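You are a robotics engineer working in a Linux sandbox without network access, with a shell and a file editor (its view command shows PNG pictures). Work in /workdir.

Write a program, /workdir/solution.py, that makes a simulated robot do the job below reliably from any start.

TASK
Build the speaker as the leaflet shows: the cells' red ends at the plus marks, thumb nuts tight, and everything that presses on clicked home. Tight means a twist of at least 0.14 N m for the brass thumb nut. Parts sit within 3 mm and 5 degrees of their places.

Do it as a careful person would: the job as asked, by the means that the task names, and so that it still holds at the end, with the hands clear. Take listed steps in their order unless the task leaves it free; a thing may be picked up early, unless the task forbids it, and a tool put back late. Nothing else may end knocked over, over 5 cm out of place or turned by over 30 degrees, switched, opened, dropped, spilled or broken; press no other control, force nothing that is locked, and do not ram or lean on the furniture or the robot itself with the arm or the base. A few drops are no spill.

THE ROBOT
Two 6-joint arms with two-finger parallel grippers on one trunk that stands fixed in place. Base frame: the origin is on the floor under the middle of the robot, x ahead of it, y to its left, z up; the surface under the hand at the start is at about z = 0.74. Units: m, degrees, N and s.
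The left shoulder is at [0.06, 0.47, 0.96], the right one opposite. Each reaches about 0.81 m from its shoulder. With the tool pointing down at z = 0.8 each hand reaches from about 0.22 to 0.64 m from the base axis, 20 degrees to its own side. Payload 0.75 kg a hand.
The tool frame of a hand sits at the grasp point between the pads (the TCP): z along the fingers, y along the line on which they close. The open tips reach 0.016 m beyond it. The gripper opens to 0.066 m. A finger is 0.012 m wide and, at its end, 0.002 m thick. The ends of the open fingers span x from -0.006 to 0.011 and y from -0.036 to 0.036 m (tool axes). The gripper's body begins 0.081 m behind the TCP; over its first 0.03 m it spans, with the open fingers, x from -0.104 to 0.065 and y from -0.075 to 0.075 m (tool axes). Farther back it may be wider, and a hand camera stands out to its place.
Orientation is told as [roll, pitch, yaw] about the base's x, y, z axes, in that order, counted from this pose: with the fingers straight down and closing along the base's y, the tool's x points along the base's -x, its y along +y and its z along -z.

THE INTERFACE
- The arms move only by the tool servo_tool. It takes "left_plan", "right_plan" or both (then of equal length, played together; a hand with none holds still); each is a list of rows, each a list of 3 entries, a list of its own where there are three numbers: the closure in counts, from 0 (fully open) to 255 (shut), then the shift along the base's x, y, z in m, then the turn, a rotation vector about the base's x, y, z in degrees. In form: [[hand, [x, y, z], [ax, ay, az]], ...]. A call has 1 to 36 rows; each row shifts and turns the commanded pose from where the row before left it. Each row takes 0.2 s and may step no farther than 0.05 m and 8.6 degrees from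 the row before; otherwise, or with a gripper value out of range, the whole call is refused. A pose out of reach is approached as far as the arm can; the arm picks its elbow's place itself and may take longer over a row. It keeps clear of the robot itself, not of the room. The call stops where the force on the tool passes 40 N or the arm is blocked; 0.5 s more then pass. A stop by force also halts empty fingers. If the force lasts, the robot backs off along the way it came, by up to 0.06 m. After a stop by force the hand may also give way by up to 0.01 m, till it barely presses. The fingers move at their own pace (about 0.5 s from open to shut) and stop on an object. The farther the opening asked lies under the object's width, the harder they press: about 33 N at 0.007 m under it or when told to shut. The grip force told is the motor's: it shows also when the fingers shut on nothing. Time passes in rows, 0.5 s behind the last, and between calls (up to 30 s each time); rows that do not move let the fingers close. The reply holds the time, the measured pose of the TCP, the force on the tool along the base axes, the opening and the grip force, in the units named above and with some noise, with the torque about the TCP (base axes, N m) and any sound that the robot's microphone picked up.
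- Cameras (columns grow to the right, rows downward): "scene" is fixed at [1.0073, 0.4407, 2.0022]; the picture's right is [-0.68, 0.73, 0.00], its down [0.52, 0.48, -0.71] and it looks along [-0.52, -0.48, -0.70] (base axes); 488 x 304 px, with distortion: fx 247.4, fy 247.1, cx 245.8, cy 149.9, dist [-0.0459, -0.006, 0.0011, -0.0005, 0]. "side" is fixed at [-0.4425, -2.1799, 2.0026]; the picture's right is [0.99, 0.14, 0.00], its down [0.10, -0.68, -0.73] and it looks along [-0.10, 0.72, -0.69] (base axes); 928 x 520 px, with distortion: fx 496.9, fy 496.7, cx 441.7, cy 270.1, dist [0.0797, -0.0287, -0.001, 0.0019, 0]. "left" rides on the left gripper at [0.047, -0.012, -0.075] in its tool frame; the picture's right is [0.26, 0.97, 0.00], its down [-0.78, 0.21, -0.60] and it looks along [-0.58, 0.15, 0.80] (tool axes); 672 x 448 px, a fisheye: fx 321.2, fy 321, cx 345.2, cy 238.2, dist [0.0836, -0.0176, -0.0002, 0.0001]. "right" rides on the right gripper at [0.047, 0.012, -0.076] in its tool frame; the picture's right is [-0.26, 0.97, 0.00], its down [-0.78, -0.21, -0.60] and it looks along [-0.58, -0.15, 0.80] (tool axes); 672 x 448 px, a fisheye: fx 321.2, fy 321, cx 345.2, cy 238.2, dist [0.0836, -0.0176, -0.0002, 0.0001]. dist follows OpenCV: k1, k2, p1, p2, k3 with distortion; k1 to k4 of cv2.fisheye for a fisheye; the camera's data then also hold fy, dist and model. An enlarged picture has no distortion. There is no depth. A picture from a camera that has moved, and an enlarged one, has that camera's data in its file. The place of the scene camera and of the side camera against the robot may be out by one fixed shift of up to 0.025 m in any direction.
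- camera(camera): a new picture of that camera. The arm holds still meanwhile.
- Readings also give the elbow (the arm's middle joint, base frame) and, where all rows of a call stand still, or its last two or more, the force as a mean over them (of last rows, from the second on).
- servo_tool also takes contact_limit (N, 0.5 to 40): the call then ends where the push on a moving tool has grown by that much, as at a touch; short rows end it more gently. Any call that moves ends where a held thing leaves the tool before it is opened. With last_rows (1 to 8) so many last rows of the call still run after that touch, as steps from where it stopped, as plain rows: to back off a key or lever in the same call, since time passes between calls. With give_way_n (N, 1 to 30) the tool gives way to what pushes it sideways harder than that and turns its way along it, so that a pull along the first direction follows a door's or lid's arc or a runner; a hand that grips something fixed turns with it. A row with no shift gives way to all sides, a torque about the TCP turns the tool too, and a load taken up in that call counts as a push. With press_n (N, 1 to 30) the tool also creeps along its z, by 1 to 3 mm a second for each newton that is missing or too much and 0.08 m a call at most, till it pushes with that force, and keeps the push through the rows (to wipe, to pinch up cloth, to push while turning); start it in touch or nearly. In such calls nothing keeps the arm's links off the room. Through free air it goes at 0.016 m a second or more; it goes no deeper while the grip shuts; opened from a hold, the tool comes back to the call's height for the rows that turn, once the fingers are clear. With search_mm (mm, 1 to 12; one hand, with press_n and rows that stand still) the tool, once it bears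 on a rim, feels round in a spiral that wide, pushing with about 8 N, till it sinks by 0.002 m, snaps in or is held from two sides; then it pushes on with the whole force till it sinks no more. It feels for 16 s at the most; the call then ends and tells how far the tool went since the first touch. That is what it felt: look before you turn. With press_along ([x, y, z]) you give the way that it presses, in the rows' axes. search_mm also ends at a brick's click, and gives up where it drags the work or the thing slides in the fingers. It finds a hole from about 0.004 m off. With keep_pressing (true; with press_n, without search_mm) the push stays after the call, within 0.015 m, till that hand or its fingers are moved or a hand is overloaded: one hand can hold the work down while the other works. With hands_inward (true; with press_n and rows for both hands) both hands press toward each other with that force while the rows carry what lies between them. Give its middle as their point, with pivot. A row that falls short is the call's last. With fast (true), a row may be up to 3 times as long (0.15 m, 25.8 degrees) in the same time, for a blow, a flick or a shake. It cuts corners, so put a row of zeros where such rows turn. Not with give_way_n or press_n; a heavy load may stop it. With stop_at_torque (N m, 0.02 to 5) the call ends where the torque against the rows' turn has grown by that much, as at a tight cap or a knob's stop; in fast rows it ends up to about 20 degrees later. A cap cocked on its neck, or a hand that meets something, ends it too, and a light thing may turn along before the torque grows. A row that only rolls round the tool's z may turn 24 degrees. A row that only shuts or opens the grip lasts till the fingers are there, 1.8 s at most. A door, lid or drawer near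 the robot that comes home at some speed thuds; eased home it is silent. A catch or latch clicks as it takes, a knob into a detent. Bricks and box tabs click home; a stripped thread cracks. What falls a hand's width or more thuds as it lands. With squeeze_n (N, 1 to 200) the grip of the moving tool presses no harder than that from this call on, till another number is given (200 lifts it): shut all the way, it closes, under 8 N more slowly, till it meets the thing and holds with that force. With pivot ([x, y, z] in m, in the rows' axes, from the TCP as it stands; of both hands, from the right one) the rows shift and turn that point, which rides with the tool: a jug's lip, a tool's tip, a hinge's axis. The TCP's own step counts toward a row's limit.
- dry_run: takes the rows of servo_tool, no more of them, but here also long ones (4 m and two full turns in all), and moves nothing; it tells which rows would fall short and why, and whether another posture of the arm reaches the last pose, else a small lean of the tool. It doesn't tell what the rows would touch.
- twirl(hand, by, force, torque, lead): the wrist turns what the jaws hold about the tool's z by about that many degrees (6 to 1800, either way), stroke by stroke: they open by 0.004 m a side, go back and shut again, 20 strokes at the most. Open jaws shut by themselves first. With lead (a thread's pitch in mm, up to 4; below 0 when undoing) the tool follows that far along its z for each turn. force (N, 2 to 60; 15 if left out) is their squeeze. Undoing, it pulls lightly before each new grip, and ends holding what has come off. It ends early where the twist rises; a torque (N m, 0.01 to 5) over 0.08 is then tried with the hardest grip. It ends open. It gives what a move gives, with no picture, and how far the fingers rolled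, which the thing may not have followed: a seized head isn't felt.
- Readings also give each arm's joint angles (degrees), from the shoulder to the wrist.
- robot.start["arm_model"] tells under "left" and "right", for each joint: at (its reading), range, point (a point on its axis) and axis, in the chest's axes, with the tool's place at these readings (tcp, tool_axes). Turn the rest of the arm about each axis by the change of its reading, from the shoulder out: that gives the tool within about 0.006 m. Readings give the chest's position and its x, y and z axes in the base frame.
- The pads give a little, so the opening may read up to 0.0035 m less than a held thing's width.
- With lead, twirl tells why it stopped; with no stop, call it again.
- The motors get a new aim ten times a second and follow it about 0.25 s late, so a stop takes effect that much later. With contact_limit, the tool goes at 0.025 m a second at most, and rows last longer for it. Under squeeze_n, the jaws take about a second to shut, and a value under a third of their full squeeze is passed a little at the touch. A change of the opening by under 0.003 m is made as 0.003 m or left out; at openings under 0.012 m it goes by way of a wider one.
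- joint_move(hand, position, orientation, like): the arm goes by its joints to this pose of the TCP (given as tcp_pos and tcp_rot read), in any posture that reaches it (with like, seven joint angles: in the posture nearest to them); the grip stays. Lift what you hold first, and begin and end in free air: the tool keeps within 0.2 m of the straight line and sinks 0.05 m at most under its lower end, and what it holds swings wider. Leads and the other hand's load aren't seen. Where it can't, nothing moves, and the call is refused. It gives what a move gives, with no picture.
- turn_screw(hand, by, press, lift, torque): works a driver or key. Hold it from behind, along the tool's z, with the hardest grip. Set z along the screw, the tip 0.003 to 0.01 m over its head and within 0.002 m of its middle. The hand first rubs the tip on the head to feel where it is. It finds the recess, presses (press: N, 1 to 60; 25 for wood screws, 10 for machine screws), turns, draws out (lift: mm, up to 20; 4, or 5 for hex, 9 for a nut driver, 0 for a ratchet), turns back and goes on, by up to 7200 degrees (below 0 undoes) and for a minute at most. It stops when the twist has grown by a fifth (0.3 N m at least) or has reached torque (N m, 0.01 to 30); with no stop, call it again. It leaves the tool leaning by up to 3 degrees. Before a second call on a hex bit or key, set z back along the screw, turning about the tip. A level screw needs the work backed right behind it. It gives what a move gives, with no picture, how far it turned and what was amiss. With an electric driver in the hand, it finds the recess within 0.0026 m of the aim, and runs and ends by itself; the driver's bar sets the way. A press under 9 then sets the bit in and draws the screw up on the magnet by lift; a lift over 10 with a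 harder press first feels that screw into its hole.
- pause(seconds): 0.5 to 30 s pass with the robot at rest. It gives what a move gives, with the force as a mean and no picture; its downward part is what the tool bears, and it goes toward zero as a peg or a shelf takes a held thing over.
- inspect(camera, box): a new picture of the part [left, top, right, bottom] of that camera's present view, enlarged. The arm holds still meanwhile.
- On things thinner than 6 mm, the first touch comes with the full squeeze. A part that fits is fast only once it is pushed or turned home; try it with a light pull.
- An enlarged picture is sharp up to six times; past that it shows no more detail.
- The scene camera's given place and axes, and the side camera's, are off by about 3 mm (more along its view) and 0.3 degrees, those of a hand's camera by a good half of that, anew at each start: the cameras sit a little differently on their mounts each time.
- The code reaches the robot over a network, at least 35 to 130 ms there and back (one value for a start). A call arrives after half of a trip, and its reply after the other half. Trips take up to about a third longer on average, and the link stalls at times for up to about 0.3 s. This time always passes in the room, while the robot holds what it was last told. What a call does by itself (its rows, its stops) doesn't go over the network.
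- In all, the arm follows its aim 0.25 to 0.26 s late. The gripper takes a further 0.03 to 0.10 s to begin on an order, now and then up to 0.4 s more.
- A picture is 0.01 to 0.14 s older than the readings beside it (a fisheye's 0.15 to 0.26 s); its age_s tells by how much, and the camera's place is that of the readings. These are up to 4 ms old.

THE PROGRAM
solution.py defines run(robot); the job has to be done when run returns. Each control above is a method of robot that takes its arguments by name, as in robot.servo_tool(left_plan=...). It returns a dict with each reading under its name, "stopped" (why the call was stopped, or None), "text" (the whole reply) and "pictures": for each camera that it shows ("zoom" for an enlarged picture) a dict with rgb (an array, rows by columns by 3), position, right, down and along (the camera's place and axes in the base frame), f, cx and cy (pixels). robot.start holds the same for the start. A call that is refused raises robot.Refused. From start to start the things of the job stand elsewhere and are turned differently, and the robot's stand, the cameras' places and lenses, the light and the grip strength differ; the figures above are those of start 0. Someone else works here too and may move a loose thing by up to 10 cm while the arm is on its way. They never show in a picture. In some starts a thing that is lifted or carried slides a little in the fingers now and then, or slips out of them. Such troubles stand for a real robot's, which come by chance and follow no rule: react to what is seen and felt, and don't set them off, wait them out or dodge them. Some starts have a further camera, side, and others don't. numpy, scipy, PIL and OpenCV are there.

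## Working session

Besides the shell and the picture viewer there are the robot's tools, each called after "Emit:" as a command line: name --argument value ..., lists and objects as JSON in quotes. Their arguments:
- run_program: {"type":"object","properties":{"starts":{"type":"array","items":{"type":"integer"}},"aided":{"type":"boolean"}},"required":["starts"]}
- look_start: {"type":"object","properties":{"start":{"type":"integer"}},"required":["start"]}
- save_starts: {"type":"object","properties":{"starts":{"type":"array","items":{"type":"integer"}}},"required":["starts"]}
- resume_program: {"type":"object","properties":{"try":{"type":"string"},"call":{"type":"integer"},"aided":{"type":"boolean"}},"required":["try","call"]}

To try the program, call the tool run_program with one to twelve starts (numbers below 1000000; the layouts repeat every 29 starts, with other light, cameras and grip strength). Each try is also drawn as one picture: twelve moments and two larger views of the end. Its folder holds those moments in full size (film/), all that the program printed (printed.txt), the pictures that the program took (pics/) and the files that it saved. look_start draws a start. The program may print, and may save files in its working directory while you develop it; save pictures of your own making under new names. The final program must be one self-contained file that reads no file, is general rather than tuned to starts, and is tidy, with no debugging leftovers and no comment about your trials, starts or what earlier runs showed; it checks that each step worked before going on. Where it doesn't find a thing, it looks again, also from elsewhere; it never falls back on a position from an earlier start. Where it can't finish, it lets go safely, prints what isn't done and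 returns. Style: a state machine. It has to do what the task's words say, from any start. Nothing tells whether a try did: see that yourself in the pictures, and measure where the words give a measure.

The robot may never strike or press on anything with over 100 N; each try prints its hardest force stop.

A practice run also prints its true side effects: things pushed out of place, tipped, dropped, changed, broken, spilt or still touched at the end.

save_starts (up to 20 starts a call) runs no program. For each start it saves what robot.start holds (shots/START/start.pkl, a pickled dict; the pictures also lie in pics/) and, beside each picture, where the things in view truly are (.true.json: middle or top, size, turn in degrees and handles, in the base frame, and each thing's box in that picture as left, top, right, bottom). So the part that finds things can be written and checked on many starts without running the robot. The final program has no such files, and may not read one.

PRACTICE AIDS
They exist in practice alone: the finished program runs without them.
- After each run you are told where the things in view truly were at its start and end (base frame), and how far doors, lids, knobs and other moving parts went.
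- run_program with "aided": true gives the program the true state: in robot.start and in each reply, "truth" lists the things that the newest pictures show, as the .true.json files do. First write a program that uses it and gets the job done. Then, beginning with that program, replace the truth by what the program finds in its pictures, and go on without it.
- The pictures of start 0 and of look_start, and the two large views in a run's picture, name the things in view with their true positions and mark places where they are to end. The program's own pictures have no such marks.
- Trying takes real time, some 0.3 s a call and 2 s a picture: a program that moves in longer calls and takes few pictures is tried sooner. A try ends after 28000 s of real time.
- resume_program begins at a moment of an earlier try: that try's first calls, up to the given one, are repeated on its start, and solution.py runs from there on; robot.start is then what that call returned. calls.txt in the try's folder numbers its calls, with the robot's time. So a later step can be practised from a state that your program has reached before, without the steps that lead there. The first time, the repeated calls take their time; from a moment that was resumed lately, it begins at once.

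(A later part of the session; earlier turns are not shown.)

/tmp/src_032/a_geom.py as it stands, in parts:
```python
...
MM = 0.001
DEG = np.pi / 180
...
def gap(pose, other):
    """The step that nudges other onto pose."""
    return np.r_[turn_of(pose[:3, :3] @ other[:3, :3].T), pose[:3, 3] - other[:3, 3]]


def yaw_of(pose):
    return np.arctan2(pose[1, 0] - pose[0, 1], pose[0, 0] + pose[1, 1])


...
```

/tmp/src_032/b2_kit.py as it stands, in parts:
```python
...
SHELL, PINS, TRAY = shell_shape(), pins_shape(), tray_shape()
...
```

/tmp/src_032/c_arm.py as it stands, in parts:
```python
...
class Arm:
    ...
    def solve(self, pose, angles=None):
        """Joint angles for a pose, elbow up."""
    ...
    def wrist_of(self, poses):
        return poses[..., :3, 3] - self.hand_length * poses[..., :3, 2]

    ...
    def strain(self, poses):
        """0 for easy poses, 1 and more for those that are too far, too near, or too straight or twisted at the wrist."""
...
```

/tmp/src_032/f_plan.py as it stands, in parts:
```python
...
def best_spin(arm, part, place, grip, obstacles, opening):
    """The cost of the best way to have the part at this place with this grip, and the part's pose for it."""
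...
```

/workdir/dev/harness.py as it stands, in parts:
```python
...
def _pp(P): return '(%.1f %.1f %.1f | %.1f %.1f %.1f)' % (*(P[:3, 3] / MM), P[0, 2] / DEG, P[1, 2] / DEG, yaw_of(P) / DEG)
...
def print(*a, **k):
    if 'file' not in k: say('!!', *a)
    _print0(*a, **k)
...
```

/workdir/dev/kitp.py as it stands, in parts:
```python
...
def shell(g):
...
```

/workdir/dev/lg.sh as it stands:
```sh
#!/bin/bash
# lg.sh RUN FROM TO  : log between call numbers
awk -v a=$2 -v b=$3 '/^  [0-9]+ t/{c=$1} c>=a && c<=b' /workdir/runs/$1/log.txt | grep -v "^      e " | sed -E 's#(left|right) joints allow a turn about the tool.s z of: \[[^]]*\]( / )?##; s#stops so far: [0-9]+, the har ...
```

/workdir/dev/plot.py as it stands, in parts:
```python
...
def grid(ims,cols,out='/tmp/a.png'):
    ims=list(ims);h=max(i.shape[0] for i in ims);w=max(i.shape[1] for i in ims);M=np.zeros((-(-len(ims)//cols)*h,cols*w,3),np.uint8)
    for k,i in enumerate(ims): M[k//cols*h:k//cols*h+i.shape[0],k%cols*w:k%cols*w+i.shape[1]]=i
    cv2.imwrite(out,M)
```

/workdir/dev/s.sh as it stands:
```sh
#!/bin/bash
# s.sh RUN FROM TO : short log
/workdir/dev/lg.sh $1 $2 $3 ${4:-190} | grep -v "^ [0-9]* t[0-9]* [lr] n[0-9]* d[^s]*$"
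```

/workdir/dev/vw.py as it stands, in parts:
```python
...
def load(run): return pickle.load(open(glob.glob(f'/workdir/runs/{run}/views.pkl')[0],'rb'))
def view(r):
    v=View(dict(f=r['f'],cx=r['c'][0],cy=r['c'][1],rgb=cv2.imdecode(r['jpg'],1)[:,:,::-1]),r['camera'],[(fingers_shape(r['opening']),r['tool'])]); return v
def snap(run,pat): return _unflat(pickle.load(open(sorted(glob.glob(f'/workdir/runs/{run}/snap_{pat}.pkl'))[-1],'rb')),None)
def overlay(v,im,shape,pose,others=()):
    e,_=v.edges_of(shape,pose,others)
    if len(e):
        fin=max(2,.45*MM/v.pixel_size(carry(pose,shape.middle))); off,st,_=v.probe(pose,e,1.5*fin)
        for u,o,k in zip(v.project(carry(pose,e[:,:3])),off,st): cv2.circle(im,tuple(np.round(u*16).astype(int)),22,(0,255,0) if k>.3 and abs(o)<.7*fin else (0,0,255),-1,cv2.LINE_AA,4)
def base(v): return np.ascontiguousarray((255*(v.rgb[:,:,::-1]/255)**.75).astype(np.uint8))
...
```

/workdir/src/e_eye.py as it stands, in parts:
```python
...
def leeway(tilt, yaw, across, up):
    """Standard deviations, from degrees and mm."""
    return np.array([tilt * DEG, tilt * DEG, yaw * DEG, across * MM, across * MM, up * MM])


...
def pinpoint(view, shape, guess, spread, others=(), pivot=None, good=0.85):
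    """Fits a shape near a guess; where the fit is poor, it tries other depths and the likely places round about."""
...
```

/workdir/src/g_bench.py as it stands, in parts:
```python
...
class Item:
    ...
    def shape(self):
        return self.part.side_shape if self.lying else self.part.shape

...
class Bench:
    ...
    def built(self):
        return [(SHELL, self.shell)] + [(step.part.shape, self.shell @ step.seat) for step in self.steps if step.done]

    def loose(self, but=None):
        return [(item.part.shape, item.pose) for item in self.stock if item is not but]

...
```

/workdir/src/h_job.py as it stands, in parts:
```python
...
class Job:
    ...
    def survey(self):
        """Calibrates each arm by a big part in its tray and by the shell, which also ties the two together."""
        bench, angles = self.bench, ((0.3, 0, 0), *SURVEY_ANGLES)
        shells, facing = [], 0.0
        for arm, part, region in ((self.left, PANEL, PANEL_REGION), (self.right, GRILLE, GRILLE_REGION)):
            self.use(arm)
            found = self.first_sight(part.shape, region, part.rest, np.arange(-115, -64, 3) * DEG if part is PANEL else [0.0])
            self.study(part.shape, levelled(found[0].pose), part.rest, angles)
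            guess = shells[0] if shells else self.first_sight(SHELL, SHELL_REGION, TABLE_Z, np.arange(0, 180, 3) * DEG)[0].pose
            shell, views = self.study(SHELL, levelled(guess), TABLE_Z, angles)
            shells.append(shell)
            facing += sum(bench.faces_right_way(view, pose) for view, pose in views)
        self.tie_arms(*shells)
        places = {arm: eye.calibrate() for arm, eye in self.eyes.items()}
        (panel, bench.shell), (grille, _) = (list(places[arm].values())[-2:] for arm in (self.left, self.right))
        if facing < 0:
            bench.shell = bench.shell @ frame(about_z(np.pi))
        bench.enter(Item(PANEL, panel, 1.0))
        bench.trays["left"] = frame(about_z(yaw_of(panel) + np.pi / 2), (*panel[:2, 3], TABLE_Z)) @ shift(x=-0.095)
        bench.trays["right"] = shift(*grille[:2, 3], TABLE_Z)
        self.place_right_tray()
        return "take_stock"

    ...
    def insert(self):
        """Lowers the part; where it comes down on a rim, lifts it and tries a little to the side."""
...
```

```bash
cd /workdir; dev/s.sh 034_start34 935 1015 170 | grep -v "stock \|shell (" | head -90
```

```text
 view 158 right call 939 (369.7 -387.5 807.7 | -0.5 -0.5 8.0)
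 pin green cap s0.67 a0.67 sh1.00 t0.70 (370.0 -405.1 750.2 | 11.4 56.1 78.5) d[2.94 -0.56 -0.9 0.83 -2.46 -0.67]
 spot green cap s0.70 (378.8 -398.2 744.0 | 0.5 0.6 -0.0) 
 spot lying green cap s0.56 (384.8 -396.3 752.7 | -56.2 -11.3 11.4) 
 view 159 right call 944 (371.9 -396.8 776.7 | 0.7 2.4 69.1)
 pin green cap s0.60 a0.60 sh1.00 t0.70 (372.9 -405.1 753.3 | 12.4 55.9 77.5) d[-1.23 0.29 -0.96 2.92 0.01 3.11]
 view 160 right call 947 (374.9 -397.8 780.6 | -0.0 0.9 104.4)
 pin green cap s0.59 a0.59 sh1.00 t0.70 (376.0 -405.9 752.4 | 20.3 53.6 69.5) d[0.25 0.12 -8.25 3.14 -0.78 -0.82]
 view 161 right call 951 (379.8 -398.3 781.0 | 0.5 1.7 77.6)
 pin green cap s0.54 a0.54 sh1.00 t0.70 (374.1 -404.0 749.9 | 14.4 55.5 75.6) d[-0.94 0.2 6.21 -1.96 1.96 -2.56]
STATE set_down call 957 step 15 green cap right t1311 real1996
 view 162 right call 960 (454.4 -450.9 806.4 | -0.2 0.5 -141.7)
 pin green cap s0.64 a0.64 sh0.46 t0.70 (445.8 -450.8 796.3 | 57.2 -0.5 -0.3) d[-0.02 -2.76 -0.01 0.36 -0.11 0.5]
 pin front panel s0.00 a0.00 sh0.00 t0.00 (320.1 -122.4 784.4 | -0.1 -0.0 -88.7) d[0. 0. 0. 0. 0. 0.]
STATE choose call 968 step 15 green cap right t1326 real2020
 plan right lean 64 spot (278.1 -81.3 788.3 | -0.1 -0.0 -88.7)
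STATE pick call 968 step 15 green cap right t1326 real2030
 view 163 right call 972 (459.7 -451.8 808.0 | -25.0 0.1 -0.3)
 pin green cap s0.61 a0.61 sh1.00 t0.70 (438.2 -451.0 751.6 | 57.2 -3.1 -3.1) d[0. -0.95 -3.14 0.23 0.23 0.06]
 spot lying green cap s0.78 (442.3 -457.6 750.9 | 21.6 53.0 -112.3) 
 spot lying green cap s0.66 (447.7 -444.7 750.3 | -21.6 -53.0 67.9) 
 spot lying green cap s0.60 (444.1 -443.7 751.5 | 5.9 -57.0 95.9) 
 spot lying green cap s0.64 (445.3 -457.3 748.6 | -11.7 56.1 -78.2) 
 spot lying green cap s0.68 (441.1 -444.1 754.7 | 3.8 -57.1 93.9) 
STATE choose call 972 step 15 green cap right t1340 real2043
 plan right lean 64 spot (278.1 -81.3 788.3 | -0.1 -0.0 -88.7)
STATE pick call 972 step 15 green cap right t1340 real2053
 view 164 right call 976 (449.7 -439.6 806.3 | -9.9 -25.4 69.5)
 pin green cap s0.74 a0.74 sh1.00 t0.70 (437.2 -457.1 751.9 | 21.7 53.0 67.6) d[0.81 -0.33 -0.1 -5.13 0.55 1.07]
 spot green cap s0.58 (444.7 -451.9 744.9 | -0.5 0.6 -0.0) 
 spot lying green cap s0.71 (438.0 -456.8 750.9 | 17.4 54.6 -107.7) 
 spot lying green cap s0.63 (442.6 -443.5 751.1 | -17.3 -54.6 72.4) 
 spot lying green cap s0.62 (445.1 -458.7 748.8 | 1.0 57.3 -91.1) 
 spot lying green cap s0.63 (438.6 -449.0 749.5 | 48.9 -29.8 148.6) 
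 view 165 right call 978 (444.5 -437.3 804.4 | -10.1 -24.7 67.6)
 pin green cap s0.79 a0.79 sh1.00 t0.70 (438.5 -456.8 755.4 | 21.8 52.9 67.5) d[-1.09 0.44 -0.15 1.29 0.23 3.51]
 view 166 right call 983 (443.6 -444.3 780.8 | -10.5 -25.6 67.8)
 pin green cap s0.75 a0.75 sh1.00 t0.70 (439.2 -457.8 755.8 | 16.3 54.8 73.6) d[-0.47 0.49 5.8 0.72 -0.97 0.4]
STATE set_down call 989 step 15 green cap right t1372 real2086
 view 167 right call 992 (277.2 -83.7 845.8 | 32.1 40.2 52.0)
 pin green cap s0.16 a0.55 sh0.52 t0.00 (282.1 -77.5 831.5 | 1.1 1.2 51.0) d[-1.19 0.91 0. -0.01 -0.03 -0.18]
 pin front panel s0.64 a0.64 sh0.93 t0.75 (320.6 -129.4 781.0 | 0.4 0.0 -88.7) d[-0.07 0.49 0.03 0.51 -7.09 -3.33]
 993 t1382 r n4 d[-2.1 -13.2 -34.8] -> p[260.3 -86.5 813.1] F[0.8 1.6 3.8] T[0. -0.02 0.05] o13.9 g33 right hand out of reach, approached as far as the arm can: row 3 (ro
!! set_down: the right arm falls short of a pose
STATE recover call 993 step 15 green cap right t1382 real2102
 view 168 right call 996 (340.2 -115.8 955.0 | -0.2 -0.3 44.1)
 pin front panel s0.98 a0.98 sh0.93 t1.00 (320.0 -123.1 783.5 | 0.1 0.1 -88.7) d[-0.1 0.23 0.02 -0.1 -0.75 -0.89]
STATE set_down call 996 step 15 green cap right t1388 real2112
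 view 169 right call 999 (277.6 -83.3 846.3 | 31.9 40.3 51.8)
 pin green cap s0.16 a0.54 sh0.52 t0.00 (282.5 -77.2 831.9 | 0.8 1.3 51.3) d[-1.07 0.8 -0. 0. -0.07 -0.15]
 pin front panel s0.69 a0.69 sh0.95 t0.80 (318.9 -124.9 782.6 | 0.5 0.0 -88.6) d[-0.01 0.45 0.06 -1. -1.78 -3.25]
 1000 t1397 r n4 d[-6.8 -10.1 -37.1] -> p[258.5 -80.3 816.8] F[1.7 2.1 3.5] T[-0.27 0.13 0.08] o13.9 g34 right hand out of reach, approached as far as the arm can: row 2 
!! set_down: the right arm falls short of a pose
STATE recover call 1000 step 15 green cap right t1397 real2126
 view 170 right call 1003 (339.2 -115.9 958.2 | -0.8 0.1 -61.0)
 pin front panel s0.95 a0.95 sh0.94 t1.00 (319.9 -123.0 783.7 | 0.2 0.0 -88.7) d[-0.04 0.2 -0. 0.04 0.13 -2.23]
STATE set_down call 1003 step 15 green cap right t1404 real2137
 view 171 right call 1006 (278.1 -83.8 845.6 | 32.0 40.2 51.6)
 pin green cap s0.16 a0.55 sh0.52 t0.00 (283.1 -77.5 831.3 | 0.7 1.2 51.1) d[-0.97 0.79 -0. 0.07 0.07 -0.1]
 pin front panel s0.60 a0.60 sh0.91 t0.75 (319.0 -130.5 782.5 | 0.6 0.0 -88.6) d[-0.04 0.57 0.03 -0.72 -7.46 -3.37]
 1007 t1413 r n4 d[-6.5 -15.5 -36.5] -> p[260.5 -85.5 814.5] F[1. 2.7 4.2] T[-0.23 0.16 -0.01] o13.9 g33 right hand out of reach, approached as far as the arm can: row 3 
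!! set_down: the right arm falls short of a pose
STATE recover call 1007 step 15 green cap right t1413 real2151
 view 172 right call 1010 (339.5 -115.8 957.9 | -0.5 0.2 -98.4)
 pin front panel s0.96 a0.96 sh0.94 t1.00 (320.2 -122.9 784.0 | 0.2 0.1 -88.6) d[-0.08 0.17 0.02 0.48 0.16 -1.88]
```

```bash
cd /workdir; grep -E "^  (993|1000) t" runs/034_start34/log.txt | cut -c150-700; cat > dev/tr.py <<'E'
# tr.py RUN name idxs : truth of things in views
import sys,pickle,numpy as np
V=pickle.load(open(f'/workdir/runs/{sys.argv[1]}/views.pkl','rb'))
last=None
for i in eval(sys.argv[3]):
    if i<len(V):
        s=str([(*np.round(np.array(t['centre'])*1000).astype(int).tolist(),t.get('yaw'),t.get('tilt')) for t in V[i]['truth'] if sys.argv[2] in t['name']])
        if s!=last: print(i,V[i]['state'],s)
        last=s
E
python3 dev/tr.py 034_start34 green "range(153,172)"; python3 dev/tr.py 034_start62 panel "range(53,100)";python3 dev/tr.py 034_start46 tweeter "range(138,170)"; timeout 100 python3 dev/vw.py 034_start34 "[156,157,158,159,163,164,165,167]" 380 4 nofit
```

```text
 as far as the arm can: row 3 (row 3: joint 6 at its end (1 is at the shoulder); short by 0.014 m and 1.0 degrees)
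d as far as the arm can: row 2 (row 2: the arm would meet the robot's body; short by 0.004 m and 1.0 degrees)
153 check [(394, -489, 751, 95.0, 0)]
156 search []
157 pick [(391, -396, 751, -169.0, 180)]
162 set_down [(466, -449, 796, 116.0, 178)]
163 pick [(457, -449, 751, 116.0, 180)]
167 set_down [(294, -73, 842, 144.0, 87)]
168 recover []
169 set_down [(295, -72, 843, 145.0, 87)]
170 recover []
171 set_down [(295, -72, 842, 145.0, 87)]
53 pick [(621, 390, 760, -88.0, 0)]
55 search [(468, -37, 776, -112.0, 19)]
138 place [(338, 72, 811, 54.0, 1), (518, 2, 750, 52.0, 91)]
139 check [(339, 74, 794, 53.0, 0), (518, 2, 750, 52.0, 91)]
```

View /tmp/a.png

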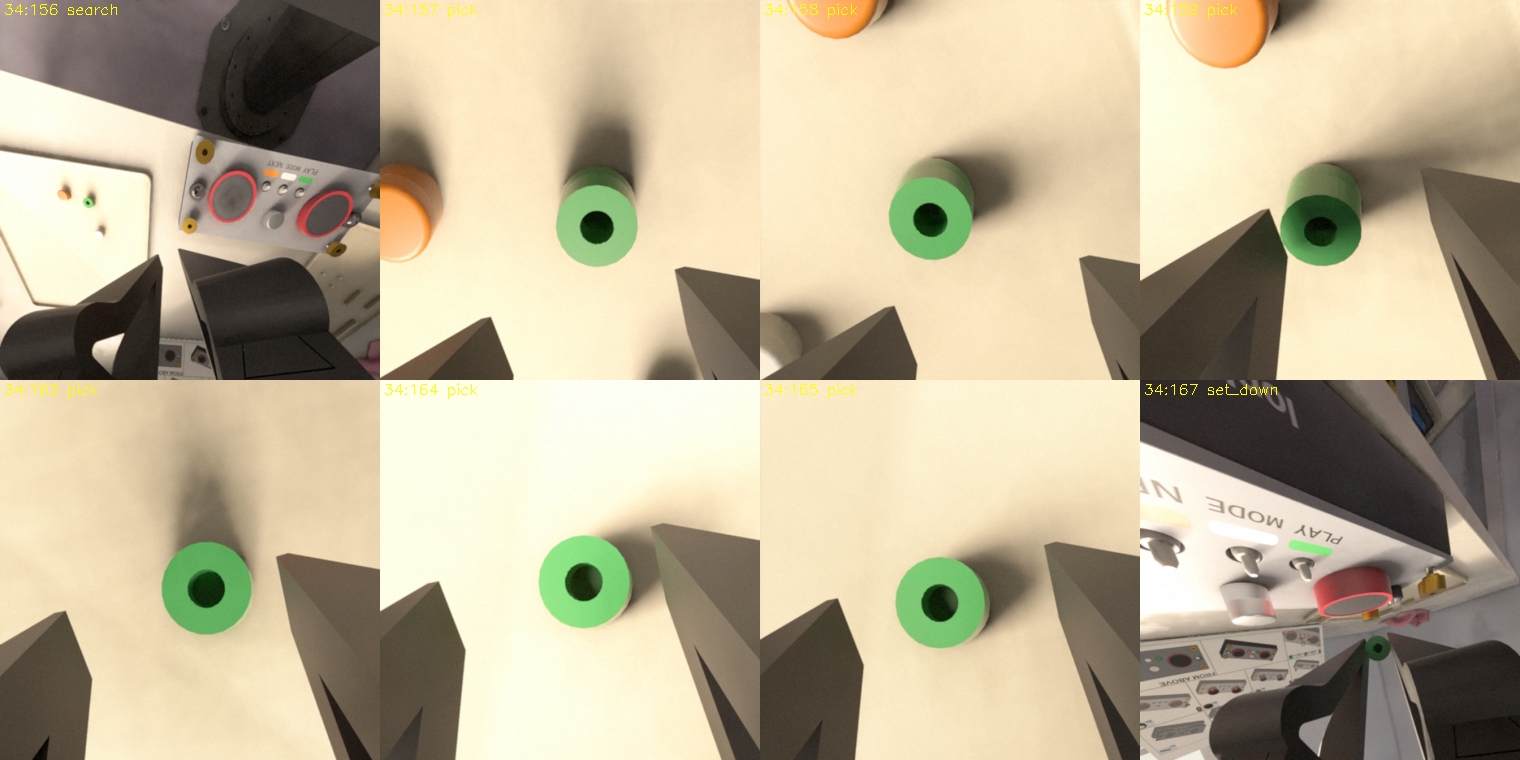

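```bash
cd /workdir; cp -r src /tmp/src_034; cat > /tmp/t11.py <<'E'
import sys,json,glob; sys.path.insert(0,'/workdir/dev')
from vw import *
print=_print0
st=pickle.load(open('/workdir/shots/34/start.pkl','rb')); print(np.array(st['arm_model']['right']['range']))
job=snap('034_start34','0989_set_down'); arm=job.arm; b=job.bench
t=best_spin(arm,job.step.part,job.spot,arm.grip,b.loose()+b.built(),.021)[1]@arm.grip
print(_pp(t),arm.strain(t),arm.solve(t)/DEG,arm.wrist_of(t), arm.hand_length, arm.upper_arm, arm.forearm)
for r in sorted(glob.glob('/workdir/runs/034_*')):
    run=r.split('/')[-1]; V=load(run); j=snap(run,'*_settle_in'); 
    T={}
    for v in V[:40]:
        for x in v['truth']:
            if 'tray' in x['name']: T['left' if x['centre'][1]>0 else 'right']=x
    sh=[x for v in V[20:45] for x in v['truth'] if 'shell' in x['name']][-1]
    j2=snap(run,'0[01]??_pick'); off=j2.bench.shell[:2,3]-np.array(sh['centre'][:2])
    print(run,[(s,np.round((j.bench.trays[s][:2,3]-x['centre'][:2]-off)*1000),round(yaw_of(j.bench.trays[s])/DEG-x['yaw'],1),x.get('size')) for s,x in T.items()])
E
timeout 250 python3 /tmp/t11.py
```

```text
[[-175.  175.]
 [-104.   70.]
 [   0.    0.]
 [   2.  178.]
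 [-175.  175.]
 [-105.  126.]
 [-175.  175.]]
(273.2 -87.6 802.5 | 31.9 40.5 52.0) 0.0 [  67.11   31.43  138.05 -162.84   53.93  176.82] [ 0.16 -0.23  0.89] 0.19982212089756227 0.3058751052308768 0.3000518288562828
034_start16 []
034_start34 []
034_start37 []
034_start42 []
034_start44 []
034_start46 []
034_start52 []
034_start59 []
034_start6 []
034_start62 []
034_start68 []
034_start77 []
```

```bash
cd /workdir; cat > /tmp/t12.py <<'E'
import sys,json,glob; sys.path.insert(0,'/workdir/dev')
from vw import *
print=_print0
ims=[]
for run in ('034_start46','034_start42','034_start77','034_start34','034_start6','034_start52'):
    V=load(run); j=snap(run,'*_shift_shell'); 
    vs=[r for r in V if r['state']=='take_stock']
    for side in ('right','left'):
        out=[]
        for k,r in enumerate([r for r in vs if r['side']==side][:2 if side=='right' else 1]):
            v=view(r); s=pinpoint(v,TRAY,j.bench.trays[side],leeway(.2,2,5,.5),j.bench.loose()+j.bench.built())
            out.append('%.2f sh%.2f %s'%(s.score,s.shown,(gap(s.pose,j.bench.trays[side])/np.repeat([DEG,MM],3))[2:5]))
            if k==0 and len(ims)<4:
                im=base(v); overlay(v,im,TRAY,j.bench.trays[side]); ims.append(cv2.resize(im,None,fx=760/max(im.shape[:2]),fy=760/max(im.shape[:2]),interpolation=cv2.INTER_AREA))
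        print(run,side,out)
grid(ims[:2],2)
E
timeout 250 python3 /tmp/t12.py
```

```text
034_start46 right ['0.86 sh0.75 [ 0.26  1.18 -1.01]', '0.90 sh0.56 [-0.01  2.65  1.3 ]']
034_start46 left ['0.98 sh0.47 [-0.01  1.23  0.75]']
034_start42 right ['0.78 sh0.75 [ 0.1   0.44 -0.3 ]', '0.91 sh0.59 [ 0.05 -1.74  0.06]']
034_start42 left ['0.97 sh0.56 [-0.06  6.48 -0.29]']
034_start77 right ['1.00 sh0.77 [-0.09  4.09 -0.68]', '0.95 sh0.57 [-0.17  0.13 -1.17]']
034_start77 left ['0.75 sh0.52 [-0.01  3.61 -2.78]']
034_start34 right ['0.76 sh0.78 [0.04 0.5  2.12]', '0.94 sh0.57 [-0.02  2.38  0.75]']
034_start34 left ['0.91 sh0.55 [-0.    1.11 -0.88]']
034_start6 right ['1.00 sh0.75 [0.01 2.97 1.19]', '0.97 sh0.54 [-0.08 -0.77  0.78]']
034_start6 left ['0.94 sh0.49 [-0.07  0.73 -0.44]']
034_start52 right ['0.99 sh0.81 [0.09 3.58 1.07]', '0.95 sh0.58 [-0.09 -0.72  0.16]']
034_start52 left ['0.93 sh0.50 [ 0.06  1.21 -1.13]']
```

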